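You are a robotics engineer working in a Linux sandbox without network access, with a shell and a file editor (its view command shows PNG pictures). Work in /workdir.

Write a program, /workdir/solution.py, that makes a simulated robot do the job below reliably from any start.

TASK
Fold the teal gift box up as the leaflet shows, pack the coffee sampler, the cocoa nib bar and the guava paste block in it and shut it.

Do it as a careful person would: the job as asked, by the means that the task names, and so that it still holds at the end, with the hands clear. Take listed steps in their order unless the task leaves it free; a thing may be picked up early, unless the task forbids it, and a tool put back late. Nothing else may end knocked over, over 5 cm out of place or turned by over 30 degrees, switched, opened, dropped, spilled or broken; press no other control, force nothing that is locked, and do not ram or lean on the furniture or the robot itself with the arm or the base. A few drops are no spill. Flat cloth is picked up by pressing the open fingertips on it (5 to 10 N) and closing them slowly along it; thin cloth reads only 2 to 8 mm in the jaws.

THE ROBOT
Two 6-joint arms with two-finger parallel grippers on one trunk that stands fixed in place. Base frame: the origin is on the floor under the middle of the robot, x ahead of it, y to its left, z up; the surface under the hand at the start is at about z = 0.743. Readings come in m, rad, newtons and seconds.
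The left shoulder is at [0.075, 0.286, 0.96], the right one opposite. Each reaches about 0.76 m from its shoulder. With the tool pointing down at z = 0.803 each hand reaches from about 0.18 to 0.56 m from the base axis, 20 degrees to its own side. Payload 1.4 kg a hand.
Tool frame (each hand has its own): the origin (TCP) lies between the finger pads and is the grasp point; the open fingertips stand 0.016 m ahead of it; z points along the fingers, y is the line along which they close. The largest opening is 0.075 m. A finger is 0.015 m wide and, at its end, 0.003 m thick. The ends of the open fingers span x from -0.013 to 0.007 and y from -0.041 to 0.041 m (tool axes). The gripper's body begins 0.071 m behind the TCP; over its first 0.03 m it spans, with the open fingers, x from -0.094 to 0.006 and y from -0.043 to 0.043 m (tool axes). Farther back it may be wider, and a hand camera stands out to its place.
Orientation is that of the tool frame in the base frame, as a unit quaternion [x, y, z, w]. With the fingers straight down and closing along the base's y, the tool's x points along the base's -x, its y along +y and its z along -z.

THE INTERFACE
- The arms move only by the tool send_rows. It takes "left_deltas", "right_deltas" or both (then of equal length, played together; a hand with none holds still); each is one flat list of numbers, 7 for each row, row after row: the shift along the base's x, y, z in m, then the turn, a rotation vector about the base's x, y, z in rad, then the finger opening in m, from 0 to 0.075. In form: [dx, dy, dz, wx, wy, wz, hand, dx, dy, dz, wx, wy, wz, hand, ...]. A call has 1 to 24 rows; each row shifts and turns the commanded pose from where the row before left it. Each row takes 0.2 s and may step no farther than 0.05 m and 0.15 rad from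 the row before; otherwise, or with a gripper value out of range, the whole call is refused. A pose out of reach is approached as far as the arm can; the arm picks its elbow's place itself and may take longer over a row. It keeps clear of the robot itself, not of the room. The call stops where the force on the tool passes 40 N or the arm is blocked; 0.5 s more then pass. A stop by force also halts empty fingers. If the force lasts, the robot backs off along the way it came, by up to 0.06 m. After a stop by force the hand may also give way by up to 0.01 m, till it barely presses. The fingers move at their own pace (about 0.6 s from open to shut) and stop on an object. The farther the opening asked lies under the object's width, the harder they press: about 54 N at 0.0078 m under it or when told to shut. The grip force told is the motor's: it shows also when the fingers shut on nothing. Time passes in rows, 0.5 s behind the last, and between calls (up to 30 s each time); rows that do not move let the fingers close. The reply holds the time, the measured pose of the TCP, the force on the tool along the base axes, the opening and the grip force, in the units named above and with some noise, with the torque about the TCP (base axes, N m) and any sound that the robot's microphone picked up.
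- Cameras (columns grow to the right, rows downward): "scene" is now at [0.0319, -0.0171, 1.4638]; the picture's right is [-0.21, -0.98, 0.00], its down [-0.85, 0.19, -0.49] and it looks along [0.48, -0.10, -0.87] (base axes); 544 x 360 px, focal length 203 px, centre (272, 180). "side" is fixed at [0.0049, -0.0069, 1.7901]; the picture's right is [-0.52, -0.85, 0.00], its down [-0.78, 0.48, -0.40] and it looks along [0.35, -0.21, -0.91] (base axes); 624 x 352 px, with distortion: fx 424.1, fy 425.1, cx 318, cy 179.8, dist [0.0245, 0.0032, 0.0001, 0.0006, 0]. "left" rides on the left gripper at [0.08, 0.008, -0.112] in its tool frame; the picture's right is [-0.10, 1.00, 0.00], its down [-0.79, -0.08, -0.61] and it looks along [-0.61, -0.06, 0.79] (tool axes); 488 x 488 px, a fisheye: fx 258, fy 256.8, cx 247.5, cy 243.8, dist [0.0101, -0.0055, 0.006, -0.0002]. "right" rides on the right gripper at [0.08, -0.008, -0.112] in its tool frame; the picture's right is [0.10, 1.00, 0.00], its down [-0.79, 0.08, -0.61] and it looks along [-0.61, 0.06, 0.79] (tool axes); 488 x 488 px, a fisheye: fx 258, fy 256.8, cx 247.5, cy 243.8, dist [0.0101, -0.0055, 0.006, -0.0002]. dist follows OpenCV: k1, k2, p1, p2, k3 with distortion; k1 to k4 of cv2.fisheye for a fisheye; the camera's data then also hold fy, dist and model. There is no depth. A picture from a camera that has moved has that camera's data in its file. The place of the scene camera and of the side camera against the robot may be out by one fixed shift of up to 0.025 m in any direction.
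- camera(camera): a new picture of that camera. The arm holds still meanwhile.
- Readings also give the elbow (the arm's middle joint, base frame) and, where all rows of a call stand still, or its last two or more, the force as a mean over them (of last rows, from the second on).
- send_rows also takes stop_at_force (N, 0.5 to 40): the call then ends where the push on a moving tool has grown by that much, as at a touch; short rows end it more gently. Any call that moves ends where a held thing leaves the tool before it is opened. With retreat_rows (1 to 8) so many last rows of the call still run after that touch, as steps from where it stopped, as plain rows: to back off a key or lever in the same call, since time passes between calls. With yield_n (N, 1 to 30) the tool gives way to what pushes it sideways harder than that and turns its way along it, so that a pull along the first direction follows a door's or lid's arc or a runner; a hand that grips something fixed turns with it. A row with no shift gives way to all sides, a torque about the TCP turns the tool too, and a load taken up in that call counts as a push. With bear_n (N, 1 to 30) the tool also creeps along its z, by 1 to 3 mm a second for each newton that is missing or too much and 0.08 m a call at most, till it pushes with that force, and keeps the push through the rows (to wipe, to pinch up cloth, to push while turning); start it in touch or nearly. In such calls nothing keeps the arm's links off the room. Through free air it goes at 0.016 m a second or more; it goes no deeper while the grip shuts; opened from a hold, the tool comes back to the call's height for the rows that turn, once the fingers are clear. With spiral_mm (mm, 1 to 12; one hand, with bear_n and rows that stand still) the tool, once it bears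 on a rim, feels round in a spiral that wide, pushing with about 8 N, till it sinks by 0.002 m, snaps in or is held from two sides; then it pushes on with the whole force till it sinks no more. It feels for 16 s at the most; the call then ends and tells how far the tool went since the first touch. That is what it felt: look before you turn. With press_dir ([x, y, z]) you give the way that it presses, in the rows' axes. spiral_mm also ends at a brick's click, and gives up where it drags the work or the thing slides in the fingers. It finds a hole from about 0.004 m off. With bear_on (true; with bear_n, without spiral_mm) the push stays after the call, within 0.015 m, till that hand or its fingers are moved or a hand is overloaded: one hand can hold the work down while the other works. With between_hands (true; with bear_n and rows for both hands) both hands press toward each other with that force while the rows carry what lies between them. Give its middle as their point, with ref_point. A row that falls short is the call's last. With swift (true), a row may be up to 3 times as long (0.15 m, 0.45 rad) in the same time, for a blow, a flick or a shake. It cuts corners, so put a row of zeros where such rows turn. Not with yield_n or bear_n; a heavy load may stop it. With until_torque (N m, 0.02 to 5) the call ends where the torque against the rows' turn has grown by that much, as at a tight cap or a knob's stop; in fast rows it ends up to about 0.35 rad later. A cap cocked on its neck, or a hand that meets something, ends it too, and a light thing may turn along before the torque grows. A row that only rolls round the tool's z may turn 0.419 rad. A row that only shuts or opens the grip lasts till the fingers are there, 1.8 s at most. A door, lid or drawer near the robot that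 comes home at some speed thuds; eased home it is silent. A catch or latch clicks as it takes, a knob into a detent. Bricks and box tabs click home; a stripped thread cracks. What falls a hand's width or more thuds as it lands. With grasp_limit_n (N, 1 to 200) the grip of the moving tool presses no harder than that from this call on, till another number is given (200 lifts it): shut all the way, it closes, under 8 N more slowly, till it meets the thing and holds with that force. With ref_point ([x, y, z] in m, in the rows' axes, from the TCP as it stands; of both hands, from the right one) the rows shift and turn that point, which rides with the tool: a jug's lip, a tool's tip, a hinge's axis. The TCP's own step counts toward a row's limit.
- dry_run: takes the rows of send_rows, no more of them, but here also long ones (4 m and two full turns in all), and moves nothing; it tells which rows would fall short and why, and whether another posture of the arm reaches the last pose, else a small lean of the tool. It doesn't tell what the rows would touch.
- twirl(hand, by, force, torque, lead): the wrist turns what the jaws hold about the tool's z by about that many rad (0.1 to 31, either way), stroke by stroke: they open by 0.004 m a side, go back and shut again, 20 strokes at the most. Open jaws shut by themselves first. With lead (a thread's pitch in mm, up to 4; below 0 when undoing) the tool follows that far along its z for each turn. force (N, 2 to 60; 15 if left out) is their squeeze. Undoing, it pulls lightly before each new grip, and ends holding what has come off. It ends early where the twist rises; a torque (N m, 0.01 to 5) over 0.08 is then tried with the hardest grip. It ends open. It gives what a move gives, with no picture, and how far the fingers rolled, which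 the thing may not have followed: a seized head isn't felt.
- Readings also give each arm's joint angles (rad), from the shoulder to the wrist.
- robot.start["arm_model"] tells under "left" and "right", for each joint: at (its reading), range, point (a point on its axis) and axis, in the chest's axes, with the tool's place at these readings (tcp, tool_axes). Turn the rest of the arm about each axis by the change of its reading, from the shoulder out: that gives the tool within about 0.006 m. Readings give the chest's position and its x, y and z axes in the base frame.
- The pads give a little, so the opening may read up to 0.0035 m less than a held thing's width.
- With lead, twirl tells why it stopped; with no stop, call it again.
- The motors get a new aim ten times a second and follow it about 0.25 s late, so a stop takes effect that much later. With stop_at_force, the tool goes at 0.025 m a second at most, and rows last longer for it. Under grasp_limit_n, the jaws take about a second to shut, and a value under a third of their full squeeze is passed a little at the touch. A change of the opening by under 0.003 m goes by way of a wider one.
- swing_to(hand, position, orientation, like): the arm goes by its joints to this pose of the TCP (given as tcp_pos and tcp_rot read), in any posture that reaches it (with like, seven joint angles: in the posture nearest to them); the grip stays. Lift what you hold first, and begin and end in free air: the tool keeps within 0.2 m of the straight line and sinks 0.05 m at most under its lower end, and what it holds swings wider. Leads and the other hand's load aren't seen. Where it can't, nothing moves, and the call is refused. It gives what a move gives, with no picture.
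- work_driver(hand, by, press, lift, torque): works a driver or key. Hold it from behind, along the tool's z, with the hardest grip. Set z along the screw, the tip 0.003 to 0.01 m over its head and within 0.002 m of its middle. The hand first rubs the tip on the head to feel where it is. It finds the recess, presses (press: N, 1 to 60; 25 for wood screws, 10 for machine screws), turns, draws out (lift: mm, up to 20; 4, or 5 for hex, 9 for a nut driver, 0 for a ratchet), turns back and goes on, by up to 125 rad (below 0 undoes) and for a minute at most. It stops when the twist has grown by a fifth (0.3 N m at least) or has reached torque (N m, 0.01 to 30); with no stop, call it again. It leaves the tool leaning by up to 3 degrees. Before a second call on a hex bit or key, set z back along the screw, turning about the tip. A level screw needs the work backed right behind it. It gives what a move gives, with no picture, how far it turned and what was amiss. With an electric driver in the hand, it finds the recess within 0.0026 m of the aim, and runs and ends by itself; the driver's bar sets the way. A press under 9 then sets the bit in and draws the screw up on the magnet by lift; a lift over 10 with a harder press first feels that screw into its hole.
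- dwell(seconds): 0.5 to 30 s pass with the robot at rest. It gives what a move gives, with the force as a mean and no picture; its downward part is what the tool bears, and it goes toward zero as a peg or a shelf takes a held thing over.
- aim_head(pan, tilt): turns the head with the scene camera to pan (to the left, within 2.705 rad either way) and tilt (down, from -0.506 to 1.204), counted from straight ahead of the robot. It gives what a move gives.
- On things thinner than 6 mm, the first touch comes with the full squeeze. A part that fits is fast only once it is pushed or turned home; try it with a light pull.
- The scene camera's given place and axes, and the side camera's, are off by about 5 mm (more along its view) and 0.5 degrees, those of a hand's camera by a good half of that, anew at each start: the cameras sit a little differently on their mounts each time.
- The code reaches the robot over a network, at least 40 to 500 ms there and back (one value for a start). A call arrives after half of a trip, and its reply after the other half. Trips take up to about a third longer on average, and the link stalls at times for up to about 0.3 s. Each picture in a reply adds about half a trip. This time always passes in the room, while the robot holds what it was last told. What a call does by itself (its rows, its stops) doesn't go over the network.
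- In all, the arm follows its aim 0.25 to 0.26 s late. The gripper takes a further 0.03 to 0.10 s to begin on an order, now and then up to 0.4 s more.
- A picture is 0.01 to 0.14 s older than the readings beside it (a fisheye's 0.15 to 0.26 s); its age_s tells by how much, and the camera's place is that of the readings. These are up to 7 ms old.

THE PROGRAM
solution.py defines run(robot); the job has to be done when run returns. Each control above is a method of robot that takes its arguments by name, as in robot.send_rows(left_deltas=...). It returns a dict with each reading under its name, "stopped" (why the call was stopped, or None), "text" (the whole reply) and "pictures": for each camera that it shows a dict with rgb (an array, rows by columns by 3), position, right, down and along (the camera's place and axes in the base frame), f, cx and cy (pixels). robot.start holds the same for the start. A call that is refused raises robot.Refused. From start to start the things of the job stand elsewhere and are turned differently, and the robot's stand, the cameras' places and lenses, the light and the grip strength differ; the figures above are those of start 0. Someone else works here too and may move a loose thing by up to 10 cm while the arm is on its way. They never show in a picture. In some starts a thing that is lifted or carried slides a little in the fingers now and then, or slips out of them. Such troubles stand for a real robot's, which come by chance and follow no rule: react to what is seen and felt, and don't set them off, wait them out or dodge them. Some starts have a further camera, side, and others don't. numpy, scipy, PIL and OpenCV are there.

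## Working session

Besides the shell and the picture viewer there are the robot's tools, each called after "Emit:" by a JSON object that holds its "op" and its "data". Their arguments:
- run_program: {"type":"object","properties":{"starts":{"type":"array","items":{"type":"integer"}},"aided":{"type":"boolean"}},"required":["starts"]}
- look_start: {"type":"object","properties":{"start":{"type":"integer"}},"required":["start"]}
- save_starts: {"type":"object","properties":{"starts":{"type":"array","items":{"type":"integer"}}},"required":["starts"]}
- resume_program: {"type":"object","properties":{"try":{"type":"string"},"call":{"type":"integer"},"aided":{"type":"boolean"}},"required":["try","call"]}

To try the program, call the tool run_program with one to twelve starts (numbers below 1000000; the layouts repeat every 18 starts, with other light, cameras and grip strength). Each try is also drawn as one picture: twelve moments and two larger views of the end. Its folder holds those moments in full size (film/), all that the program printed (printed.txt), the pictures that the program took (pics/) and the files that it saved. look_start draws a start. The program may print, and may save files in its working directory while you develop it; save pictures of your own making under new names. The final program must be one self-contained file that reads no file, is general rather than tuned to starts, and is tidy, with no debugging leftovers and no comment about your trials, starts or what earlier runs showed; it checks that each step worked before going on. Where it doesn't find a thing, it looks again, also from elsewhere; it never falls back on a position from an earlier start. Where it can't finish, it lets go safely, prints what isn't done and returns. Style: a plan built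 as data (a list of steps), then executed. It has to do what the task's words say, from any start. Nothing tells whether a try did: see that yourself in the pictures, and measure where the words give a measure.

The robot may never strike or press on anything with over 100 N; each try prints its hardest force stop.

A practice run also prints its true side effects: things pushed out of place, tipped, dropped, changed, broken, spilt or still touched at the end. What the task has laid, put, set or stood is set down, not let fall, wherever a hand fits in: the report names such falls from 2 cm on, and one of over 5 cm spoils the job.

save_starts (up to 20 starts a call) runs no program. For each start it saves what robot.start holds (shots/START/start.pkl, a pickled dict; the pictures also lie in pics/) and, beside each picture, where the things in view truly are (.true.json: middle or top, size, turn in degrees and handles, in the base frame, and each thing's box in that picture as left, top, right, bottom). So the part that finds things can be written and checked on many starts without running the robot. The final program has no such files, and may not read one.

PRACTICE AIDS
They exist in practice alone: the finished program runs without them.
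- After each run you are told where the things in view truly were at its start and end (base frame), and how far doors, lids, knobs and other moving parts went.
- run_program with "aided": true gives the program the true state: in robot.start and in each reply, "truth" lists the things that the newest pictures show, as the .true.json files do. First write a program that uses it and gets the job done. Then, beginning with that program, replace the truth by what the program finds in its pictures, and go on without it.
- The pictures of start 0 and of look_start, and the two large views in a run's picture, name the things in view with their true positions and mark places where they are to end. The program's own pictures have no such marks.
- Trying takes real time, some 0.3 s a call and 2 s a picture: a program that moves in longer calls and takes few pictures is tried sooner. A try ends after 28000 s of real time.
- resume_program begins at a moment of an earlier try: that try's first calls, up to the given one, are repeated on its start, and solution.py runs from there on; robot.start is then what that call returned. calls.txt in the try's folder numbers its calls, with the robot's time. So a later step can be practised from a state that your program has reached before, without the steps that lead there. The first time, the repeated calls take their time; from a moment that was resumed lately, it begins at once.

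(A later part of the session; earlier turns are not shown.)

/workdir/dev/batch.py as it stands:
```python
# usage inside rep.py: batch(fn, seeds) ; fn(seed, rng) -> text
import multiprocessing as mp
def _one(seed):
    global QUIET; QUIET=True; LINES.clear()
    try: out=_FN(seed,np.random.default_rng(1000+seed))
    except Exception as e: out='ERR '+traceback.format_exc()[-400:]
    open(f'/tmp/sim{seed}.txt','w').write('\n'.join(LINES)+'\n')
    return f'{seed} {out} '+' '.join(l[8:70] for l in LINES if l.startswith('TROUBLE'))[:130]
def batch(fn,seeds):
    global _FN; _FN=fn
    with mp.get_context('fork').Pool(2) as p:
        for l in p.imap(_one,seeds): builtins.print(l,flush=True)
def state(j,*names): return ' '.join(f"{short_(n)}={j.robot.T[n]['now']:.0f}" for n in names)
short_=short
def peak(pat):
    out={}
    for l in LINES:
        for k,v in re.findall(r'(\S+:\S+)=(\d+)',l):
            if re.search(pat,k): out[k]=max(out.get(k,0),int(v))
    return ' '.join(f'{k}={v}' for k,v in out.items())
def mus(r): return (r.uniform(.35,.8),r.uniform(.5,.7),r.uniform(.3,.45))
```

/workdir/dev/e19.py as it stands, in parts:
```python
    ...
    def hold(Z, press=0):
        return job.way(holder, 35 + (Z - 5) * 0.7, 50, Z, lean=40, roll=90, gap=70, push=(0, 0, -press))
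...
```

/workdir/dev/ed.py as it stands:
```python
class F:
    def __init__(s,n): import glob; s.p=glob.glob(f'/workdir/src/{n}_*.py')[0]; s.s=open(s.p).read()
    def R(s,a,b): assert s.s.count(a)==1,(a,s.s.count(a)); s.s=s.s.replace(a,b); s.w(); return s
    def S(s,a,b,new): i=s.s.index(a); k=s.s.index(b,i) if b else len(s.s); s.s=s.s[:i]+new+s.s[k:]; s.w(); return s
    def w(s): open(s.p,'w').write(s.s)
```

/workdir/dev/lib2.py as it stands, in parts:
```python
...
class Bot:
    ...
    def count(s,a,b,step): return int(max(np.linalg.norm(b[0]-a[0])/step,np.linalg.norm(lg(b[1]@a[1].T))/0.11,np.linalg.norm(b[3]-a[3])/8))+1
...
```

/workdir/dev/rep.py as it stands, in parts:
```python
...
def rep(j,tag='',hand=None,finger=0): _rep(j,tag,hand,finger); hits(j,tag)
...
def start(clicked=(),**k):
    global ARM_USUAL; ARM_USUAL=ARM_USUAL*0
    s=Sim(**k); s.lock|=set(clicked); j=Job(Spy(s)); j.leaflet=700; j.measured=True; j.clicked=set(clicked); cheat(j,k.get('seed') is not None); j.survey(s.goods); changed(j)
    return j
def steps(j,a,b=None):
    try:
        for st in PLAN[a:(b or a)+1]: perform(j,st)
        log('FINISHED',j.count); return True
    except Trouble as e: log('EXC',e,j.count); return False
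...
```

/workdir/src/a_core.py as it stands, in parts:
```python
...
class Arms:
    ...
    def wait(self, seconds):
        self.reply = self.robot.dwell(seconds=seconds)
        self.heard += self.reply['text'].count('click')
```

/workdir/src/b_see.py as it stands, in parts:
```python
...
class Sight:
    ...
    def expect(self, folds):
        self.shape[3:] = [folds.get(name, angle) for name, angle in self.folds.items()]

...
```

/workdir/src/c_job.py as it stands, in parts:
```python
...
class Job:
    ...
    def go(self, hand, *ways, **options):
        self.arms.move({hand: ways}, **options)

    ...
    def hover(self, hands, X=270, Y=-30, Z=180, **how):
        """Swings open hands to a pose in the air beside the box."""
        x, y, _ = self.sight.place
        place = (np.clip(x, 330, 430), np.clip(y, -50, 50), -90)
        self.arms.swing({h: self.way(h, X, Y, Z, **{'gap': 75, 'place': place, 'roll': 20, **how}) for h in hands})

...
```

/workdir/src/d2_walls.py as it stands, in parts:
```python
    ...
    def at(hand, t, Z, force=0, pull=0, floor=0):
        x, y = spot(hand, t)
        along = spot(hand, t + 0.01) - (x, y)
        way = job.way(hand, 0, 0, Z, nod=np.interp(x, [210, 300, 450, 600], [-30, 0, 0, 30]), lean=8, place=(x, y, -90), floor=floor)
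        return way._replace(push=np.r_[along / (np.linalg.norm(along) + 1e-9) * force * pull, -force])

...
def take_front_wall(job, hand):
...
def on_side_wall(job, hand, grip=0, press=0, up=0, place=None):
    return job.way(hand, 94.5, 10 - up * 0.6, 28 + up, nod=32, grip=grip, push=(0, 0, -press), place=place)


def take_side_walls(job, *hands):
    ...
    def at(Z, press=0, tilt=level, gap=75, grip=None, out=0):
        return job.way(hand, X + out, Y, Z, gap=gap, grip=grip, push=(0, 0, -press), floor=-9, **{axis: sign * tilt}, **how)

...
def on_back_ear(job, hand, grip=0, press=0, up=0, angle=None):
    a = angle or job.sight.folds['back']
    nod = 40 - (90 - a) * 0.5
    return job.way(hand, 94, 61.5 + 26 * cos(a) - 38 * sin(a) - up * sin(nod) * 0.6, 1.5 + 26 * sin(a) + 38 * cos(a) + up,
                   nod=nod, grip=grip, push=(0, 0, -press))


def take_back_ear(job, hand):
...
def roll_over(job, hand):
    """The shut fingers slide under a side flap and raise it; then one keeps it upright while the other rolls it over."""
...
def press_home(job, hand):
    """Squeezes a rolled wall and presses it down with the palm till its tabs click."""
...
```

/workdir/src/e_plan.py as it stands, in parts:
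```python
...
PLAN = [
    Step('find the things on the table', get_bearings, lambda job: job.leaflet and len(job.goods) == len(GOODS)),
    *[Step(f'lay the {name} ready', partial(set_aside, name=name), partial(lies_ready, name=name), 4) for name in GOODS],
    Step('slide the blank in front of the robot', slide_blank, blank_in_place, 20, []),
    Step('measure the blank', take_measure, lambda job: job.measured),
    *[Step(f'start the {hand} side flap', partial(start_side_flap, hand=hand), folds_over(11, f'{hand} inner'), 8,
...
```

```bash
cd /workdir/dev; for s in 1 4 8 9; do sed -n 4,18p /tmp/sim$s.txt | grep -v PRINT | cut -c1-140; echo; done; grep -A14 '== 17a' /tmp/sim3.txt | cut -c1-140
```

```text
  10 under r[183  -5  12] g-3 F[ 5  6 -3] box[401 -13 -87] RI=30 RO=8 RT=7
        lF+:FW=23 lF-:FW=12 rF-:RIW=2
  11 raised r[99 -5 84] g-3 F[ 4  0 -3] box[401 -12 -87] RFE=89 RI=26 RO=86
        lF+:FW=23 lF-:FW=12 rF-:RIW=1 rF+:RIW=3
  12 spread r[116   6  60] g54 F[1 0 5] box[400 -12 -87] RI=47 RO=90 RT=19
        lF+:FW=23 lF-:FW=12 rF+:RIW=4 rF-:RIW=3
  13 rolled r[99  0 48] g39 F[ 2 -4 20] box[401 -12 -87] RI=109
        lF+:FW=23 lF-:FW=12 rF-:RIW=42 rF+:ROW=34
  19 ear l[97 40 41] g3 F[-4 -3  4] box[403  -9 -87] back=68 LBE=91 RT=22
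        lF+:FW=14 lF-:FW=9 rF+:ROW=31 rF-:RIW=37 lF+:LBE=29 lF-:LBE=34
  20 square l[100  41  41] g3 F[ 0  5 11] box[404  -7 -86] 
        lF+:LBE=29 lF-:LBE=29 rF+:ROW=16 rF-:RIW=20
  23 squeezed [75. 29. 52.] g28.0 gf0 F[-10.  -4.  17.] t=24.617748163360837 i=114.07755394969678 heard=0
        lF+:LBE=27 lF-:LBE=34 rF+:ROW=45 rF-:RIW=52

  10 under r[183  -7  12] g-3 F[ 4  6 -3] box[422  15 -95] front=80 RI=35 RO=6 RT=6
        lF+:FW=19 lF-:FW=12 rF-:RIW=1
  11 raised r[99 -4 86] g-3 F[ 4  0 -2] box[422  15 -94] RBE=87 RFE=88 RO=82 RT=9
        lF+:FW=20 lF-:FW=12 rF-:RIW=1 rF+:RIW=3
  12 spread r[116   7  61] g54 F[1 0 5] box[421  16 -94] RI=53 RO=85 RT=21
        lF+:FW=20 lF-:FW=12 rF+:RIW=5 rF-:RIW=3
  13 rolled r[97  0 47] g39 F[ 0 -2 16] box[421  16 -94] RBE=90 RI=109 RO=89
        lF+:FW=20 lF-:FW=12 rF-:RIW=33 rF+:ROW=30
  18 ear l[98 41 41] g3 F[-3 -3  4] box[425  18 -95] back=73 front=86 LBE=91 RI=107 RT=31
        lF+:FW=21 lF-:FW=12 rF+:ROW=26 rF-:RIW=29 lF+:LBE=30 lF-:LBE=36
  19 square l[101  40  41] g3 F[-1  6  7] box[424  21 -93] RT=34
        lF+:LBE=27 lF-:LBE=33 rF+:ROW=8 rF-:RIW=9
  22 squeezed [84. 19. 39.] g16.8 gf0 F[-5.  0. 10.] t=47.571157163723576 i=119.10194192765918 heard=0
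        lF+:LBE=28 lF-:LBE=34 rF+:ROW=33 rF-:RIW=48 rF+2:ROW=5

  11 under r[184  -5  12] g-3 F[ 4  6 -3] box[433  17 -90] RI=31 RO=6 RT=7
        lF+:FW=19 lF-:FW=12 rF-:RIW=2
  12 raised r[98 -6 86] g-3 F[ 4 -1 -2] box[433  17 -90] RI=28 RO=84
        lF+:FW=19 lF-:FW=12 rF-:RIW=1 rF+:RIW=3
  13 spread r[118   5  61] g54 F[1 0 5] box[433  17 -90] RI=46 RO=90 RT=20
        lF+:FW=19 lF-:FW=12 rF+:RIW=5 rF-:RIW=3
  14 rolled r[98 -2 47] g38 F[ 0 -2 16] box[433  17 -90] RI=109 RT=22
        lF+:FW=20 lF-:FW=12 rF-:RIW=33 rF+:ROW=27
  20 ear l[99 38 40] g3 F[-3 -5  4] box[435  18 -90] back=72 LBE=91 RI=106 RT=30
        lF+:FW=20 lF-:FW=12 rF+:ROW=25 rF-:RIW=29 lF+:LBE=30 lF-:LBE=33
  21 square l[103  36  40] g3 F[-1  5  9] box[434  22 -88] RT=34
        lF+:LBE=23 lF-:LBE=28 rF+:ROW=6 rF-:RIW=8
  24 squeezed [83. 12. 39.] g17.0 gf0 F[-9. -2. 14.] t=46.99832847383083 i=119.11577065919543 heard=0
        lF+:LBE=26 lF-:LBE=34 rF+:ROW=18 rF-:RIW=47

  11 under r[183  -6  12] g-3 F[ 4  6 -3] box[424   4 -89] front=81 RI=37 RO=5 RT=4
        lF+:FW=22 lF-:FW=12 rF-:RIW=1
  12 raised r[101  -6  86] g-3 F[ 3 -1 -2] box[424   4 -89] RBE=84 RFE=88 RI=42 RO=79 RT=10
        lF+:FW=23 lF-:FW=12 rF-:RIW=1 rF+:RIW=3
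  13 spread r[117   6  62] g54 F[0 0 5] box[424   5 -89] RBE=82 RI=63 RO=74 RT=24
        lF+:FW=23 lF-:FW=12 rF+:RIW=4 rF-:RIW=3
  14 rolled r[97 -1 58] g37 F[ 2 -6 22] box[424   6 -89] RBE=91 RI=110 RO=89 RT=8
        lF+:FW=23 lF-:FW=12 rF-:RIW=41 rF+:ROW=40 rF+:RWT=5
  19 ear l[97 41 41] g3 F[-1 -1  5] box[426   7 -89] front=85 LBE=91 RI=107 RT=22
        lF+:FW=14 lF-:FW=9 rF+:ROW=19 rF-:RIW=20 lF+:LBE=25 lF-:LBE=30
  20 square l[100  42  42] g3 F[0 8 7] box[426  10 -88] 
        lF+:LBE=23 lF-:LBE=30 rF+:ROW=15 rF-:RIW=17
  23 squeezed [72. 30. 56.] g29.2 gf0 F[-9. -4. 14.] t=17.406965506444358 i=112.34524338833535 heard=0
        lF+:LBE=27 lF-:LBE=32 rF+:ROW=56 rF-:RIW=55

== 17a roll the left side wall over the ears call 43 t=80
  54 under l[183  -4  13] g-3 F[-5  6 -3] box[428  12 -89] LI=38 LO=6 LT=7
        rF+:ROW=15 rF-:RIW=11 rF-2:RIW=7 rF+2:ROW=4 lF-:LIW=1
  55 raised l[90 -4 87] g-3 F[-1  0 -3] box[429  13 -89] front=83 LO=13 LT=11
        rF+:ROW=4 rF+2:ROW=5 rF-:RIW=8 rF-2:RIW=4 lF-:LIW=2 lF+:LIW=7
  56 spread l[116  11  60] g54 F[0 0 4] box[429  13 -89] 
        rF+:ROW=4 rF+2:ROW=3 rF-:RIW=4 rF-2:RIW=4 lF+2:LLW=1
  57 rolled l[108   3  28] g35 F[1 1 5] box[429  11 -89] front=88 LBE=81 LFE=79
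        lF+2:LLW=14 rF+:ROW=7 rF+2:ROW=3 rF-:RIW=5 rF-2:RIW=9 lF+3:LLW=9 lF-:LBE=2 lF+:LFE=2
  61 squeezed [97. 25. 24.] g3.0 gf0 F[ 4. -3. -3.] t=10.987430593947042 i=36.509204942820524 heard=1
        lF+:LFE=3 lF+:LBE=15 rF+:ROW=5 rF+2:ROW=5 rF-:RIW=4 rF-2:RIW=4 lF-:LBE=14
PRINT   trouble: the left side flap did not roll over
TROUBLE Trouble('the left side flap did not roll over') ['side_wall:1383']
  61 exc l[97 25 24] g3 F[ 3  4 -3] box[430   9 -90] LBE=89 LFE=73
  61 exc r[98 11 26] g10 F[ 2 -2  9] box[430   9 -90] 
```

```bash
cd /workdir/dev; export OMP_NUM_THREADS=1; python3 - <<'E'
from ed import F
f=F('d2')
f.S("    job.go(hand, at(61, 71","def press_home","""    job.go(hand, at(61, 71, 25, 25, 48, 2, 2), at(55, 55, 10, 25, 49, 1, 2), step=8)
    job.sight.expect({f'{hand} outer': 60, f'{hand} top': 35, f'{hand} inner': 55})
    meanwhile()
    job.go(hand, at(59, 36, 0, 25, 44, 0, 3), at(69, 26, 0, 25, 35, 0, 2), step=8)
    job.arms.wait(3)
    rep(job, 'rolled', hand, 1)  #D


""")
f.R('def roll_over(job, hand):','def roll_over(job, hand, meanwhile=lambda: None):')
f.S("    job.hover([hand])\n    if other in job.clicked","    press_home(job, hand)\n","""    hold = partial(on_front_wall, job, other)

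    def square_walls():
        job.go(other, hold(press=3, angle=92), *[hold(40, angle=88)] * 3, hold(40, 100, angle=88), step=15)
        take_back_ear(job, other)
        job.go(other, on_back_ear(job, other, 0, 3, angle=82), on_back_ear(job, other, 0, 6, angle=94), step=8)
        rep(job, 'square', other)  #D

    job.hover([hand])
    if other in job.clicked:
        take_side_walls(job, other)
        job.go(other, on_side_wall(job, other, press=8))
        roll_over(job, hand)
    else:
        take_front_wall(job, other)
        job.go(other, hold(press=12, angle=82), step=8)
        roll_over(job, hand, square_walls)
""")
f.R("[15, 55, 100, 115, 130, 142]","[15, 55, 100, 115, 130, 152]").R("[-20, 25, 55, 80, 100, 115, 130, 140]","[-20, 25, 55, 80, 100, 115, 130, 150]")
f.R("np.interp(a, [0, 75, 150], [21, 28, 15])","np.interp(a, [0, 75, 140], [21, 28, 16])")
E
cat > /tmp/b2.py <<'E'
def f(seed,r):
    j=start(place=(415+r.uniform(-17,17),r.uniform(-24,24),-90+r.uniform(-6,6)),folds=dict(FW=r.uniform(80,88),BW=r.uniform(70,82),LIW=r.uniform(14,28),RIW=r.uniform(14,28),RLW=r.uniform(-5,5),LLW=r.uniform(-5,5),LFE=-8,RFE=-8),seed=seed,mu=mus(r))
    ok=steps(j,12,15); a=state(j,'front','back','left front ear','left back ear','right front ear','right back ear')+' '+peak('[LR]LW|lid|TF|table|plat|BW|[23]:|palm|cam')
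    PLAN[16]=PLAN[16]._replace(tries=1); PLAN[17]=PLAN[17]._replace(tries=1); ok=ok and steps(j,16,17)
    return f"{ok} {list(j.count.values())} {a} -> {state(j,'front','back','lid','left wing','right wing')}"
batch(f,range(8))
E
time python3 rep.py < /tmp/b2.py
```

```text
0 False [1, 1, 1, 1, 1] front=82 back=62 LFE=91 LBE=91 RFE=85 RBE=92  -> front=82 back=62 lid=-1 LW=0 RW=2 
1 True [1, 1, 1, 1, 1, 1] front=87 back=65 LFE=82 LBE=89 RFE=85 RBE=89  -> front=87 back=83 lid=-0 LW=-3 RW=-4 
2 True [1, 1, 1, 1, 1, 1] front=83 back=69 LFE=87 LBE=92 RFE=90 RBE=91  -> front=84 back=84 lid=-0 LW=3 RW=-4 
3 True [1, 1, 1, 1, 1, 1] front=85 back=66 LFE=81 LBE=93 RFE=88 RBE=90  -> front=85 back=83 lid=-11 LW=22 RW=1 
4 True [1, 1, 1, 1, 1, 1] front=83 back=72 LFE=89 LBE=91 RFE=88 RBE=91  -> front=84 back=84 lid=-0 LW=-2 RW=1 
5 True [1, 1, 1, 1, 1, 1] front=85 back=77 LFE=86 LBE=91 RFE=87 RBE=90  -> front=85 back=84 lid=-0 LW=2 RW=-0 
6 True [1, 1, 1, 1, 1, 1] front=82 back=72 LFE=87 LBE=89 RFE=89 RBE=91  -> front=84 back=84 lid=-0 LW=2 RW=-1 
7 True [1, 1, 1, 1, 1, 1] front=82 back=67 LFE=86 LBE=90 RFE=89 RBE=90  -> front=84 back=83 lid=-0 LW=-1 RW=-3 
real	4m26.722s
user	8m32.385s
sys	0m0.157s
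```

```bash
cd /workdir/dev; cat ../src/b_see.py; cat /tmp/b1.out | cut -c1-330
```

```text
# ---------------------------------------------------------------- cameras

class View:
    """A picture with the place and axes of its camera; pose gives these for a state of the estimate."""

    def __init__(self, data, pose, state):
        self.lens = {key: data.get(key) for key in ('f', 'fy', 'cx', 'cy', 'dist', 'model')}
        self.pose = pose
        self.at, self.axes = pose(state)
        self.rgb = cv2.GaussianBlur(np.asarray(data['rgb'], np.float32), (0, 0), 0.7)
        red, green, blue = self.rgb.transpose(2, 0, 1)
        self.teal = (np.minimum(green, blue) - red) / (red + green + blue + 30)
        self.votes = np.clip(self.teal / 0.03 - 1.5, 0, 1) - np.clip(-self.teal / 0.03 - 1, 0, 1)

    def project(self, points, change=np.zeros(6)):
        q = (points - self.at - change[:3]) @ turn(change[3:]) @ self.axes
        lens = self.lens
        if lens['model'] == 'fisheye':
            r = np.hypot(q[..., 0], q[..., 1]) + 1e-9
            angle = np.arctan2(r, q[..., 2])
            bounded = np.minimum(angle, 1.6) ** 2
            xy = q[..., :2] * (angle * np.polyval([*lens['dist'][::-1], 1], bounded) / r)[..., None]
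        else:
            xy = q[..., :2] / np.maximum(q[..., 2:], 1)
        return xy * [lens['f'], lens['fy'] or lens['f']] + [lens['cx'], lens['cy']]

    def sample(self, image, pixels):
        """An image of this view's size at an array of rows of pixels; 0 beyond its border."""
        return cv2.remap(image, np.float32(pixels), None, cv2.INTER_LINEAR)


# ---------------------------------------------------------------- the blank

# The box's frame: the origin is on the table under the middle of the base, X runs to the right,
# Y towards the lid and Z up.

def oblong(x0, x1, y0, y1):
    return [(x0, y0), (x1, y0), (x1, y1), (x0, y1)]


def make_panels():
    """Each panel's parent, a point and the axis of its crease, and its outline in the flat blank."""
    tuck = [(81, 247), (81, 286), (78.5, 295), (72, 301.5), (63, 304)]
    ear = [(96, 64), (147, 64), (150, 67), (150, 107.5), (126, 122), (96, 124)]
    wing = [(88, 128.5), (99, 131.5), (110, 137.5), (120, 147), (128, 157), (141, 179), (141, 219), (88, 238)]
    panels = {'base': (None, None, None, oblong(-97, 97, -60.5, 60.5)),
              'front': ('base', (0, -61.5), (-1, 0, 0), oblong(-94, 94, -125.3, -62.5)),
              'back': ('base', (0, 61.5), (1, 0, 0), oblong(-94, 94, 62.5, 125.6)),
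              'lid': ('back', (0, 126.6), (1, 0, 0), oblong(-86.3, 86.3, 127.6, 245.1)),
              'tuck': ('lid', (0, 246.1), (1, 0, 0), tuck + [(-x, y) for x, y in tuck[::-1]])}
    for hand, s in SIDE.items():
        for name, parent, crease, outline in (
                ('front ear', 'front', 95, [(x, -y) for x, y in ear[::-1]]), ('back ear', 'back', 95, ear),
                ('wing', 'lid', 87.2, wing), ('outer', 'base', 98.1, oblong(99, 162.2, -62.5, 62.5)),
                ('top', f'{hand} outer', 163.2, oblong(164, 169.2, -58.7, 58.7)),
                ('inner', f'{hand} top', 170, [(171, -58.7), (230, -56), (230, 56), (171, 58.7)])):
            panels[f'{hand} {name}'] = (parent, (s * crease, 0), (0, -s, 0), [(s * x, y) for x, y in outline[::s]])
    return panels


PANELS = make_panels()
FOLDS = list(PANELS)[1:]
FOLD_RANGE = np.array([{'front': (-2, 110), 'back': (-2, 110), 'lid': (-20, 91), 'outer': (-2, 95)}.get(
    name.split()[-1], (-20, 120)) for name in FOLDS]).T


def folded(folds):
    """For each panel, the turn and the shift that take its flat points (Z = 0 in the card's middle) to the box's frame."""
    frames = {'base': (np.eye(3), np.array([0, 0, 1.5]))}
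    for name in FOLDS:
        parent, crease, axis, _ = PANELS[name]
        (R, t), bend = frames[parent], turn(np.radians(folds[name]) * np.array(axis))
        frames[name] = (R @ bend, t + R @ (np.eye(3) - bend) @ [*crease, 0])
    return frames


def frame(place):
    """Origin and axes of a frame on the table, given as x, y and turn."""
    return np.array([place[0], place[1], TABLE]), rot_z(place[2])


def sides_of(polygon):
    """An anticlockwise polygon's corners, the ways to the next ones and the outward normals."""
    corners = np.array(polygon, float)
    ways = np.roll(corners, -1, 0) - corners
    return corners, ways, ways[:, ::-1] * [1, -1] / np.linalg.norm(ways, axis=1)[:, None]


class Card:
    """The box as a body of flat panels. A shape is its place followed by the angles of its creases."""

    def __init__(self, step=6):
        rows, self.bounds = [], np.zeros((len(PANELS), 3, 10))
        for k, (name, (_, _, _, outline)) in enumerate(PANELS.items()):
            hinges = [(FOLDS.index(n), PANELS[n][1], PANELS[n][2]) for n in FOLDS if name in (n, PANELS[n][0])]
            corners, ways, normals = sides_of(outline)
            self.bounds[k, :, :len(corners)] = np.c_[normals, -(normals * corners).sum(1) - 1].T
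            for corner, way, normal in zip(corners, ways, normals):
                count = max(round(np.linalg.norm(way) / step), 1)
                for point in corner + way * (np.arange(count)[:, None] + 0.5) / count:
                    near = [i for i, at, axis in hinges if abs((point - at) @ [-axis[1], axis[0]]) < 1.5]
                    rows.append([k, *point, *normal, (near + [-1])[0]])
        rows = np.array(rows)
        self.panel, self.crease = rows[:, 0].astype(int), rows[:, 5].astype(int)
        self.points, self.normals = rows[:, 1:3], rows[:, 3:5]
        self.firsts = np.flatnonzero(np.diff(self.panel)) + 1

    def posed(self, shape):
        """The panels' axes and origins and the points along their edges, in the base frame."""
        (origin, B), frames = frame(shape[:3]), folded(dict(zip(FOLDS, shape[3:]))).values()
        R, t = B @ np.array([R for R, _ in frames]), origin + np.array([t for _, t in frames]) @ B.T
        return R, t, t[self.panel] + np.einsum('nij,nj->ni', R[self.panel, :, :2], self.points)

    def seen(self, view, shape, posed):
        """The edge points as a view has them: their places, pixels and outward normals, and which of them show."""
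        R, t, points = posed
        own = R[self.panel]
        outward, ray = np.einsum('nij,nj->ni', own[:, :, :2], self.normals), view.at - points
        far = (self.crease < 0) & ((outward * ray).sum(1) > 0)
        points = points + own[:, :, 2] * (np.sign((own[:, :, 2] * ray).sum(1)) * np.where(far, -1.5, 1.5))[:, None]
        pixels, along, out = view.project(np.array([points, points + np.cross(own[:, :, 2], outward), points + outward]))
        normals = (along - pixels)[:, ::-1] * [1, -1] / (np.linalg.norm(along - pixels, axis=1)[:, None] + 1e-9)
        normals *= np.sign(((out - pixels) * normals).sum(1))[:, None]
        local, eye = (points - t[:, None]) @ R, (view.at - t[:, None]) @ R
        share = local[..., 2:] / (local[..., 2:] - eye[..., 2:] + 1e-9)
        through = local + share * (eye - local)
        through[..., 2] = 1
        hidden = ((through @ self.bounds).max(2) <= 0) & (share[..., 0] > 0) & (share[..., 0] < 1)
        hidden[self.panel, np.arange(len(points))] = False
        return points, pixels, normals, ~hidden.any(0) & ((self.crease < 0) | (shape[3 + self.crease] > 25))

    def agreement(self, views, shape):
        """How well a shape covers the teal of the views and lies along their edges."""
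        posed, total = self.posed(shape), 0
        for view in views:
            _, pixels, normals, shows = self.seen(view, shape, posed)
            cover = np.zeros(view.teal.shape, np.uint8)
            for outline in np.split(np.int32(np.clip(pixels, -2000, 2000) * 8), self.firsts):
                cv2.fillPoly(cover, [outline], 1, shift=3)
            across = pixels[shows, None] + normals[shows, None] * np.array([[-2.0], [2.0]])
            if len(across):
                colours, teal = view.sample(view.rgb, across), view.sample(view.teal, across)[:, 0]
                contrast = np.abs(colours[:, 0] - colours[:, 1]).sum(1) / (colours.sum((1, 2)) + 60)
                total += ((np.minimum(contrast / 0.08, 1) - 0.35) * (teal > 0.06)).sum()
            total += cv2.mean(view.votes, cover)[0] * cv2.countNonZero(cover) / 40
        return total


CARD = Card()


def search_blank(view):
    """The flat blank's rough place, from matching its shape to the table as seen from above."""
    cell, size = 6, 55
    x, y = np.meshgrid(np.arange(-200, 1000, cell), np.arange(-700, 700, cell))
    votes = view.sample(view.votes, view.project(np.stack([x, y, np.full_like(x, TABLE)], -1)))
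    best = (-np.inf, None)
    for yaw in range(-180, 180, 3):
        shape = np.zeros((2 * size + 1,) * 2, np.float32)
        for _, _, _, outline in PANELS.values():
            cv2.fillPoly(shape, [np.int32(np.round(outline @ rot_z(yaw)[:2, :2].T / cell + size))], 1)
        shape = 2 * shape - cv2.dilate(shape, np.ones((9, 9)))
        match = cv2.matchTemplate(votes, shape, cv2.TM_CCORR) / np.abs(shape).sum()
        i, j = np.unravel_index(match.argmax(), match.shape)
        if match[i, j] > best[0]:
            best = (match[i, j], np.array([x[i + size, j + size], y[i + size, j + size], yaw], float))
    return best


def find_edges(view, pixels, normals, reach, outline_only):
    """How far along each normal the clearest edge of something teal lies, and where there is one."""
    offsets = np.arange(-reach - 3, reach + 3.01, 0.5)
    across = pixels[:, None] + offsets[:, None] * normals[:, None]
    colours, teal = view.sample(view.rgb, across), view.sample(view.teal, across)
    inner, outer = colours[:, 4:-8], colours[:, 8:-4]
    contrast = np.abs(inner - outer).sum(2) / (colours.sum(2).mean(1)[:, None] * 2 + 60)
    wood = teal[:, 12:] < -0.04
    valid = (teal[:, :-12] > 0.07) & (colours[:, 12:].sum(2) > 0) & (wood | (not outline_only))
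    k = (contrast * valid * np.exp(-(offsets[6:-6] / reach) ** 2)).argmax(1).clip(1, contrast.shape[1] - 2)
    rows = np.arange(len(k))
    before, peak, after = (contrast[rows, k + d] for d in (-1, 0, 1))
    found = valid[rows, k] & (peak > 0.025) & (peak >= np.maximum(before, after) * 0.97)
    shift = np.clip(0.25 * (after - before) / np.maximum(2 * peak - before - after, 1e-6), -0.5, 0.5)
    return offsets[6 + k] + shift, found * np.where(wood[rows, k], 1, 0.3)


class Sight:
    """Keeps the box's shape and the errors of the arms and cameras, as one Kalman filter."""

    PART = {'box': slice(0, 19), 'scene': slice(19, 25), 'left': slice(25, 47), 'right': slice(47, 69)}
    JITTER = [1.0] * 3 + [0.004] * 3

    def __init__(self, arms):
        self.arms = arms
        self.state = np.r_[np.zeros(25), ARM_USUAL, ARM_USUAL]
        self.spread = np.diag(np.r_[np.ones(19), [13] * 3, [0.008] * 3, ARM_SPREAD, ARM_SPREAD]) ** 2
        self.shape, self.place = self.state[:19], self.state[:3]
        arms.errors = {h: self.state[self.PART[h]] for h in HANDS}

    @property
    def folds(self):
        return dict(zip(FOLDS, self.shape[3:]))

    def expect(self, folds):
        self.shape[3:] = [folds.get(name, angle) for name, angle in self.folds.items()]

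    def take(self, camera):
        data, part = self.arms.robot.camera(camera=camera)['pictures'][camera], self.PART[camera]
        at, axes = np.array(data['position']) * 1e3, np.array([data['right'], data['down'], data['along']], float).T
        if camera == 'scene':
            def pose(state):
                return at + state[part][:3], turn(state[part][3:]) @ axes
        else:
            p, R = self.arms.reading(camera)
            q = inverse(camera, p, R)[0]
            torques = weight_torques(camera, q)

            def pose(state):
                e = state[part]
                p_true, R_true = true_pose(camera, q, e, torques)
                return p_true + R_true @ (R.T @ (at - p) + e[EYE_SHIFT]), R_true @ turn(e[EYE_TILT]) @ R.T @ axes
        return View(data, pose, self.state)

    def doubt(self, mm, deg, folds):
        """Forgets how well the box's shape was known."""
        self.spread[:19] = self.spread[:, :19] = 0
        self.spread[:19, :19] = np.diag([mm, mm, deg, *[folds.get(name, 0.2) for name in FOLDS]]) ** 2

    def search(self, views, starts):
        """Climbs from each of some shapes to the one that agrees best with the views."""
        spread = np.sqrt(np.diag(self.spread)[:19])
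        grain = np.array([1, 1, 0.5] + [1 if name in ('back', 'lid') else 2 for name in FOLDS])
        results = []
        for start in starts:
            def merit(shape):
                return CARD.agreement(views, shape) - 4 * np.log1p(((shape - start) / spread) ** 2).sum()

            shape, best = start, merit(start)
            for size, count in ((20, 0), (8, 2), (4, 1), (3, 8), (2, 1), (1, 1)):
                for i in np.flatnonzero((spread >= size * grain / 2)[:19 if count else 3]):
                    span = count if i > 2 and spread[i] > 10 else 1
                    for _ in range(6):
                        trials = [shape + np.eye(19)[i] * size * grain[i] * k for k in range(-span, span + 1) if k]
                        trials = [np.r_[t[:3], np.clip(t[3:], *FOLD_RANGE)] for t in trials]
                        score, trial = max(((merit(t), t) for t in trials), key=lambda r: r[0])
                        if score <= best:
                            break
                        best, shape, span = score, trial, 1
            results.append((best, shape))
        return max(results, key=lambda r: r[0])[1]

    def fit(self, views, shape, reaches, learn=False):
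        """Lays the edges of a shape on those in the views. False if too few of them fit."""
        n = len(self.state)
        usual = np.r_[self.state, np.zeros(6 * len(views))]
        prior = np.diag(np.r_[np.ones(n), np.tile(self.JITTER, len(views))] ** -2.0)
        prior[:n, :n] = np.linalg.inv(self.spread)
        state = np.r_[shape, usual[19:]]
        steering = []
        for v, view in enumerate(views):
            at, axes = view.pose(self.state)
            nudged = [view.pose(self.state + d) for d in np.eye(n) * 1e-4]
            H = np.array([np.r_[p - at, turn_of(R @ axes.T)] for p, R in nudged]).T / 1e-4
            steering.append(np.c_[H, np.eye(6, 6 * len(views), 6 * v)])
        for reach in reaches:
            posed = CARD.posed(state[:19])
            moves = np.stack([CARD.posed(state[:19] + d)[2] - posed[2] for d in np.eye(19) * 0.01], 2) / 0.01
            rows = []
            for v, view in enumerate(views):
                (at, axes), jitter = view.pose(state[:n]), state[n + 6 * v:][:6]
                view.at, view.axes = at + jitter[:3], turn(jitter[3:]) @ axes
                points, pixels, normals, shows = CARD.seen(view, state[:19], posed)
                miss, weight = find_edges(view, pixels, normals, reach, reach > 6)
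                slope = np.stack([((view.project(points, d) - pixels) * normals).sum(1) for d in np.eye(6) * 1e-4], 1) / 1e-4
                J = slope @ steering[v]
                J[:, :19] = -np.einsum('ni,nij->nj', slope[:, :3], moves)
                rows.append(np.c_[J, miss, weight * np.where(CARD.crease < 0, 1, 0.4)][shows & (weight > 0)])
            rows = np.vstack(rows)
            J, miss, trust, step = rows[:, :-2], rows[:, -2], rows[:, -1], np.zeros(len(state))
            for _ in range(6):
                weight = 0.5 * trust / (1 + ((miss - J @ step) / max(reach / 4, 0.8)) ** 2) ** 2
                information = J.T @ (J * weight[:, None]) + prior
                step = np.linalg.solve(information, J.T @ (weight * miss) - prior @ (state - usual))
            state = state + step
        good = trust @ (np.abs(miss - J @ step) < 1)
        self.note = (round(good), round(good / (trust.sum() + 1e-9), 2), round(CARD.agreement(views, state[:19])))  #D
        if good < 25 or good < 0.55 * trust.sum():
            return False
        keep = n if learn else 19
        self.state[:keep] = state[:keep]
        if learn:
            self.spread = np.linalg.inv(information)[:n, :n]
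        return True
0 False [3] front=87 back=78 LI=25 RI=25 -> front=87 back=78 lid=-0 LW=-3 RW=-3  Trouble('the right side flap did not roll over') ['side_wall:1 Trouble('the right side flap did not roll over') ['side_wall:1 Trou
1 False [3] front=79 back=70 LI=15 RI=14 -> front=79 back=70 lid=-1 LW=3 RW=5  Trouble('the right side flap did not roll over') ['side_wall:1 Trouble('the right side flap did not roll over') ['side_wall:1 Trou
2 False [3] front=79 back=84 LI=18 RI=27 -> front=79 back=85 lid=-0 LW=-1 RW=-2  Trouble('force stop in row 3') ['side_wall:1372', 'press_home: Trouble('the right side flap did not roll over') ['side_wall:1 Trou
3 False [3] front=85 back=87 LI=23 RI=15 -> front=85 back=87 lid=-5 LW=2 RW=-4 rF+2:RLW=3 rF-2:lid=25 rF-3:lid=26 rF-2:RLW=1 rF-3:RLW=1 Trouble('the right side flap did not roll over') ['side_wall:1 Trouble('the right side flap did not roll over') ['side_wall:1 Trou
4 False [3] front=85 back=72 LI=25 RI=22 -> front=85 back=72 lid=-1 LW=-5 RW=-3 rF+2:RLW=1 rF+3:RLW=1 Trouble('the right side flap did not roll over') ['side_wall:1 Trouble('the right side flap did not roll over') ['side_wall:1 Trou
5 False [3] front=84 back=82 LI=17 RI=27 -> front=84 back=82 lid=-0 LW=2 RW=-3  Trouble('the right side flap did not roll over') ['side_wall:1 Trouble('the right side flap did not roll over') ['side_wall:1 Trou
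6 False [3] front=82 back=81 LI=19 RI=25 -> front=82 back=81 lid=-0 LW=-4 RW=3 lF-2:lid=1 lF-3:lid=1 Trouble('the right side flap did not roll over') ['side_wall:1 Trouble('the right side flap did not roll over') ['side_wall:1 Trou
7 False [3] front=80 back=74 LI=12 RI=25 -> front=80 back=74 lid=-1 LW=3 RW=-0 rF+2:RLW=3 rF+3:RLW=1 Trouble('the right side flap did not roll over') ['side_wall:1 Trouble('the right side flap did not roll over') ['side_wall:1 Trou
8 False [3] front=78 back=72 LI=18 RI=15 -> front=78 back=72 lid=-1 LW=-1 RW=-3 lF+3:LLW=2 lF-2:lid=2 lF-3:lid=2 Trouble('force stop in row 2') ['side_wall:1372', 'press_home: Trouble('the right side flap did not roll over') ['side_wall:1 Trou
9 False [3] front=84 back=67 LI=14 RI=27 -> front=84 back=67 lid=-1 LW=3 RW=-4 rF-2:lid=13 rF-3:TF=11 rF-3:lid=1 Trouble('the right side flap did not roll over') ['side_wall:1 Trouble('the right side flap did not roll over') ['side_wall:1 Trou
10 False [3] front=85 back=68 LI=22 RI=16 -> front=85 back=68 lid=-1 LW=-5 RW=4  Trouble('the right side flap did not roll over') ['side_wall:1 Trouble('the right side flap did not roll over') ['side_wall:1 Trou
11 False [3] front=90 back=88 LI=20 RI=12 -> front=90 back=88 lid=-0 LW=-0 RW=-1  Trouble('the right side flap did not roll over') ['side_wall:1 Trouble('the right side flap did not roll over') ['side_wall:1 Trou
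12 False [3] front=80 back=88 LI=23 RI=23 -> front=80 back=88 lid=-0 LW=-2 RW=-3  Trouble('the right side flap did not roll over') ['side_wall:1 Trouble('the right side flap did not roll over') ['side_wall:1 Trou
13 False [3] front=85 back=83 LI=20 RI=20 -> front=85 back=79 lid=-0 LW=5 RW=-4  Trouble('the right side flap did not roll over') ['side_wall:1 Trouble('the right side flap did not roll over') ['side_wall:1 Trou
14 False [3] front=86 back=79 LI=21 RI=24 -> front=86 back=79 lid=-0 LW=-2 RW=-0 rF+2:RLW=4 rF+3:RLW=4 rF-2:lid=1 rF-3:lid=1 Trouble('the right side flap did not roll over') ['side_wall:1 Trouble('the right side flap did not roll over') ['side_wall:1 Trou
15 False [3] front=86 back=73 LI=17 RI=16 -> front=86 back=73 lid=-1 LW=4 RW=-4  Trouble('the right side flap did not roll over') ['side_wall:1 Trouble('the right side flap did not roll over') ['side_wall:1 Trou
20 False [1, 2, 4] -> front=89 back=85 lid=-0 tuck=-0 LW=2 RW=3  Trouble('force stop in row 1') ['pack:990', 'pick:898', 'go:73 Trouble('force stop in row 2') ['pack:990', 'pick:898', 'go:73 Trou
21 False [1, 1, 1, 1, 1, 1, 4] -> front=89 back=89 lid=48 tuck=75 LW=94 RW=92 rF+:table=9 lF+:table=12 Trouble('force stop in row 0') ['carry_by_sides:1096', 'take_s Trouble('the right hand cannot reach') ['shut:1502'] Trouble('the l
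22 False [2, 1, 1, 1, 1, 3] -> front=89 back=87 lid=0 tuck=78 LW=-6 RW=24 lF-:table=3 rF+:table=4 Trouble('the hand missed the coffee sampler') ['pack:990'] Trouble('force stop in row 3') ['carry_by_sides:1096', 'take_s Trouble(
23 False [1, 1, 1, 1, 1, 2, 4] -> front=89 back=89 lid=44 tuck=76 LW=91 RW=94  Trouble('the left hand cannot reach') ['carry_by_sides:1096',  Trouble('the right hand cannot reach') ['shut:1511', 'go:737'] Trou
24 False [1, 1, 1, 1, 1, 1, 4] -> front=89 back=85 lid=43 tuck=76 LW=95 RW=91 rF+:table=8 Trouble('the right hand cannot reach') ['shut:1502'] Trouble('the right hand cannot reach') ['carry_by_sides:1096', Trouble('the r
25 False [1, 1, 1, 1, 1, 1, 4] -> front=89 back=90 lid=45 tuck=73 LW=90 RW=94 lF+:table=3 Trouble('force stop in row 3') ['carry_by_sides:1096', 'take_s Trouble('the right hand cannot reach') ['shut:1511', 'go:737'] Trou
26 False [1, 1, 1, 1, 1, 1, 4] -> front=89 back=87 lid=52 tuck=66 LW=95 RW=90 lF+:table=3 rF-:table=1 Trouble('force stop in row 3') ['carry_by_sides:1096', 'take_s Trouble('force stop in row 3') ['carry_by_sides:1096', 'take_s Trou
27 False [4] -> front=89 back=88 lid=-0 tuck=-0 LW=1 RW=-1  Trouble('force stop in row 2') ['pack:990', 'pick:898', 'go:73 Trouble('force stop in row 1') ['pack:990', 'pick:898', 'go:73 Trou
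28 False [1, 4] -> front=89 back=84 lid=-0 tuck=-0 LW=-5 RW=-2 lF+:table=2 rF+:table=20 rF-:table=13 Trouble('the hand missed the cocoa nib bar') ['pack:990'] Trouble('the hand missed the cocoa nib bar') ['pack:990']
29 False [1, 4] -> front=89 back=84 lid=-0 tuck=-0 LW=3 RW=2 rwrist3:lwrist3=45 rpalm:lwrist4=14 rwrist4:lwrist3=31 rwrist4:lwrist4=12 Trouble('the hand missed the cocoa nib bar') ['pack:990'] Trouble('the hand missed the cocoa nib bar') ['pack:990'] Trouble('force
30 False [1, 1, 1, 1, 1, 1, 4] -> front=89 back=84 lid=44 tuck=76 LW=92 RW=92 lF-:table=4 rF+:table=9 Trouble('force stop in row 0') ['carry_by_sides:1096', 'take_s Trouble('the right hand cannot reach') ['shut:1502'] Trouble('the l
31 False [1, 1, 3, 1, 1, 3] -> front=89 back=84 lid=1 tuck=78 LW=95 RW=27 lF+:table=1 rF+:table=3 rF-:table=4 Trouble('force stop in row 2') ['pack:990', 'pick:898', 'go:73 Trouble('force stop in row 2') ['pack:990', 'pick:898', 'go:73
32 False [1, 4] -> front=89 back=87 lid=-0 tuck=-0 LW=-2 RW=-1 rwrist4:lwrist4=65 rwrist4:lwrist3=26 rmotor:lwrist4=27 lF-:table=135 lF+:table=24 rF-:table=4 rpalm:lwrist4=8 Trouble('the hand missed the cocoa nib bar') ['pack:990'] Trouble('the hand missed the cocoa nib bar') ['pack:990']
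33 False [1, 4] -> front=89 back=84 lid=-0 tuck=-0 LW=-1 RW=-1 rwrist4:lwrist4=23 lF-:table=48 lF+:table=35 Trouble('the hand missed the cocoa nib bar') ['pack:990'] Trouble('the hand missed the cocoa nib bar') ['pack:990']
34 False [1, 1, 1, 1, 1, 1, 4] -> front=89 back=88 lid=43 tuck=77 LW=94 RW=90 rF+:table=8 Trouble('the left hand cannot reach') ['carry_by_sides:1096',  Trouble('the right hand cannot reach') ['shut:1502'] Trouble('the l
35 False [1, 4] -> front=89 back=84 lid=-0 tuck=-0 LW=-4 RW=2 lF+:table=2 rwrist4:lwrist4=42 rcam:lcam=3 rwrist3:lwrist4=29 lstalk:rwrist3=35 lpalm:rwrist4=11 lmotor:rwrist3=46 lcam:rwrist4=42 Trouble('the hand missed the cocoa nib bar') ['pack:990'] Trouble('force stop in row 0') ['pack:990', 'pick:897', 'settl Trouble('
```

```bash
cd /workdir/dev; grep -v '^  *[lr]F' /tmp/sim0.txt | grep -A40 '== 16a' | cut -c1-130 | head -40; grep -A22 '== 17a' /tmp/sim3.txt | cut -c1-130
```

```text
== 16a roll the right side wall over the ears call 77 t=207
  83 front wall l[ 41 -67  39] g3 F[-3 -4  2] box[422   7 -88] 
  89 under r[184  -4  12] g-3 F[ 5  6 -3] box[422   7 -88] RI=32 RO=6 RT=7
  90 raised r[100  -3  85] g-3 F[ 3 -1 -3] box[422   7 -88] RFE=89 RO=83
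  91 spread r[118   8  60] g54 F[1 0 5] box[423   7 -88] RI=45 RO=89 RT=18
  98 ear l[94 41 41] g3 F[0 0 5] box[424   9 -89] RBE=88 RI=84 RO=87 RT=32
  99 square l[96 31 33] g3 F[1 5 6] box[424  11 -89] back=77 RO=83
  101 rolled r[96  1 29] g35 F[-2  1  5] box[423  11 -88] RI=106 RO=89 RT=42
  104 squeezed [93. 21. 24.] g8.8 gf0 F[ 1.  2. -1.] t=58.45451103049594 i=121.35579275329093 heard=0
  105 palm10 [93. 21. 21.] g9.0 gf0 F[-6. -2. 21.] t=59.65290019801909 i=120.12845182927492 heard=0
  106 palm18 [93. 21. 16.] g9.0 gf0 F[-3. -0. 24.] t=60.72073613111877 i=119.11937332215625 heard=0
  107 palm20 [93. 21. 16.] g9.1 gf0 F[-2. -0. 26.] t=62.42642585752722 i=117.56047659246609 heard=0
  108 palm22 [93. 21. 15.] g9.3 gf0 F[-2. -0. 27.] t=65.04839087559914 i=114.84001873272163 heard=0
  109 palm22 [92. 20. 15.] g10.0 gf0 F[-1. -1. 28.] t=68.70332376978436 i=110.67393226233334 heard=0
  110 open [90. 19. 15.] g26.3 gf0 F[0. 0. 1.] t=56.84816035280089 i=110.33551394324013 heard=0
  112 squeezed [96. 16. 18.] g8.9 gf0 F[ 2.  2. -2.] t=59.53460499577388 i=120.34641751639101 heard=0
  113 palm10 [96. 17. 17.] g9.1 gf0 F[-6. -2. 21.] t=61.92661226969727 i=118.01529602839555 heard=0
  114 palm18 [96. 17. 14.] g9.1 gf0 F[-4. -1. 26.] t=63.74219728484157 i=116.2861838333677 heard=0
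  115 palm20 [96. 16. 14.] g9.2 gf0 F[-3. -2. 28.] t=67.08427689654273 i=113.02313438644855 heard=0
  116 palm22 [95. 16. 14.] g9.4 gf0 F[-3. -2. 30.] t=69.73196678945608 i=110.30318326734269 heard=0
  117 palm22 [95. 16. 13.] g9.6 gf0 F[-3. -2. 30.] t=72.52140820168468 i=107.40387801655167 heard=0
  118 open [95. 16. 14.] g26.3 gf0 F[-1. -0.  2.] t=60.37009940673009 i=110.31426972554287 heard=0
  120 squeezed [95. 19. 21.] g8.9 gf0 F[ 2.  2. -1.] t=59.50168262905031 i=120.35116104220273 heard=0
  121 palm10 [95. 19. 20.] g9.1 gf0 F[-6. -2. 22.] t=62.49346097552715 i=117.4697022959993 heard=0
  122 palm18 [95. 18. 15.] g9.2 gf0 F[-3. -1. 25.] t=65.47001015683595 i=114.63490166817368 heard=0
  123 palm20 [95. 18. 14.] g9.3 gf0 F[-3. -1. 27.] t=68.223816882912 i=111.82306819556872 heard=0
  124 palm22 [95. 18. 14.] g9.5 gf0 F[-2. -1. 29.] t=70.57892662259576 i=109.37731498884776 heard=0
  125 palm22 [94. 18. 14.] g9.7 gf0 F[-2. -1. 29.] t=73.21971007640771 i=106.59746599453062 heard=0
  126 open [95. 18. 14.] g26.3 gf0 F[ 0. -1.  2.] t=62.277478285741246 i=109.25657025613785 heard=0
  130 look  box[416   9 -89] back=62 RBE=92 RFE=85 RI=71 RO=52
EXC it did not work in 1 tries {12: 1, 13: 1, 14: 1, 15: 1, 16: 1}
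== 17a roll the left side wall over the ears call 125 t=295
  136 under l[183  -4  12] g-3 F[-4  6 -3] box[399  -8 -86] LI=37 LO=7 LT=6
        rF+:ROW=14 rF-:RIW=9 rF-2:RIW=3 rF+2:ROW=4 lF-:LIW=1
  137 raised l[102   0  84] g-3 F[-4  0 -3] box[399  -8 -86] LFE=89 LI=33 LO=86
        rF+:ROW=5 rF+2:ROW=6 rF-:RIW=4 rF-2:RIW=3 lF-:LIW=1 lF+:LIW=3 lF+2:LLW=1
  138 spread l[118  10  61] g54 F[-1 -1  6] box[399  -8 -86] LI=54 LT=20
        rF+:ROW=4 rF+2:ROW=4 rF-:RIW=4 rF-2:RIW=4 lF+:LIW=3 lF+2:LLW=1 lF-:LIW=3
  141 rolled l[106   5  31] g36 F[1 1 6] box[400  -9 -87] LBE=90 LI=108 LT=41 LW=22 lid=-11
        lF+2:LLW=8 rF+:ROW=6 rF+2:ROW=3 rF-:RIW=5 rF-2:RIW=5 lF-:LIW=20 lF+:LOW=16
  144 squeezed [97. 23. 23.] g8.9 gf0 F[ 3. -5. -3.] t=59.47983374955887 i=120.36435486278482 heard=1
        rF+:ROW=9 rF+2:ROW=2 rF-:RIW=6 rF-2:RIW=5 lF+:LOW=21 lF-:LIW=22 lF+2:LOW=3 lF-2:LIW=9 lF-3:LIW=14
  145 palm10 [97. 23. 20.] g9.1 gf0 F[-4.  0. 20.] t=61.130118568915854 i=118.70099860449889 heard=1
        rF+:ROW=6 rF-:RIW=4 rF-2:RIW=6 lF+:LOW=11 lF-:LIW=10 lF-2:LIW=10 lF-3:LIW=15
  146 palm18 [98. 23. 16.] g9.1 gf0 F[-1. -1. 24.] t=62.520931966928615 i=117.39714464227778 heard=1
        rF+:ROW=7 rF-:RIW=4 rF-2:RIW=5 lF+:LOW=8 lF-:LIW=7 lF-2:LIW=2 lF-3:LIW=4 lF+2:LOW=2 lpalm:LWT=19
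  147 palm20 [97. 23. 15.] g9.5 gf0 F[-0. -0. 26.] t=67.29177818945988 i=112.49398884840546 heard=1
        rF+:ROW=6 rF-:RIW=4 rF-2:RIW=5 lF+:LOW=6 lpalm:LWT=23 lF-:LIW=1 lF-2:LIW=2 lF-3:LIW=3
  148 palm22 [97. 22. 15.] g10.1 gf0 F[ 0.  1. 28.] t=71.07782238996859 i=108.22981145327131 heard=1
        rF+:ROW=6 rF-:RIW=4 rF-2:RIW=5 lF+:LOW=5 lpalm:LWT=26 lF-:LIW=1 lF-2:LIW=2 lF-3:LIW=2
  149 palm22 [97. 22. 14.] g11.3 gf0 F[ 1.  2. 28.] t=74.39219346371831 i=103.85653788909696 heard=1
        rF+:ROW=5 rF-:RIW=4 rF-2:RIW=5 lF+:LOW=6 lpalm:LWT=28 lF-:LIW=2 lF-2:LIW=1 lF-3:LIW=1
  150 open [97. 19. 12.] g26.0 gf0 F[ 3. -1. -1.] t=90.02538445476912 i=89.95971141923533 heard=2
        rF+:ROW=8 rF-:RIW=4 rF-2:RIW=6 lF+:LOW=6 lpalm:LWT=31 lF-:LIW=2 rF+2:ROW=1
```

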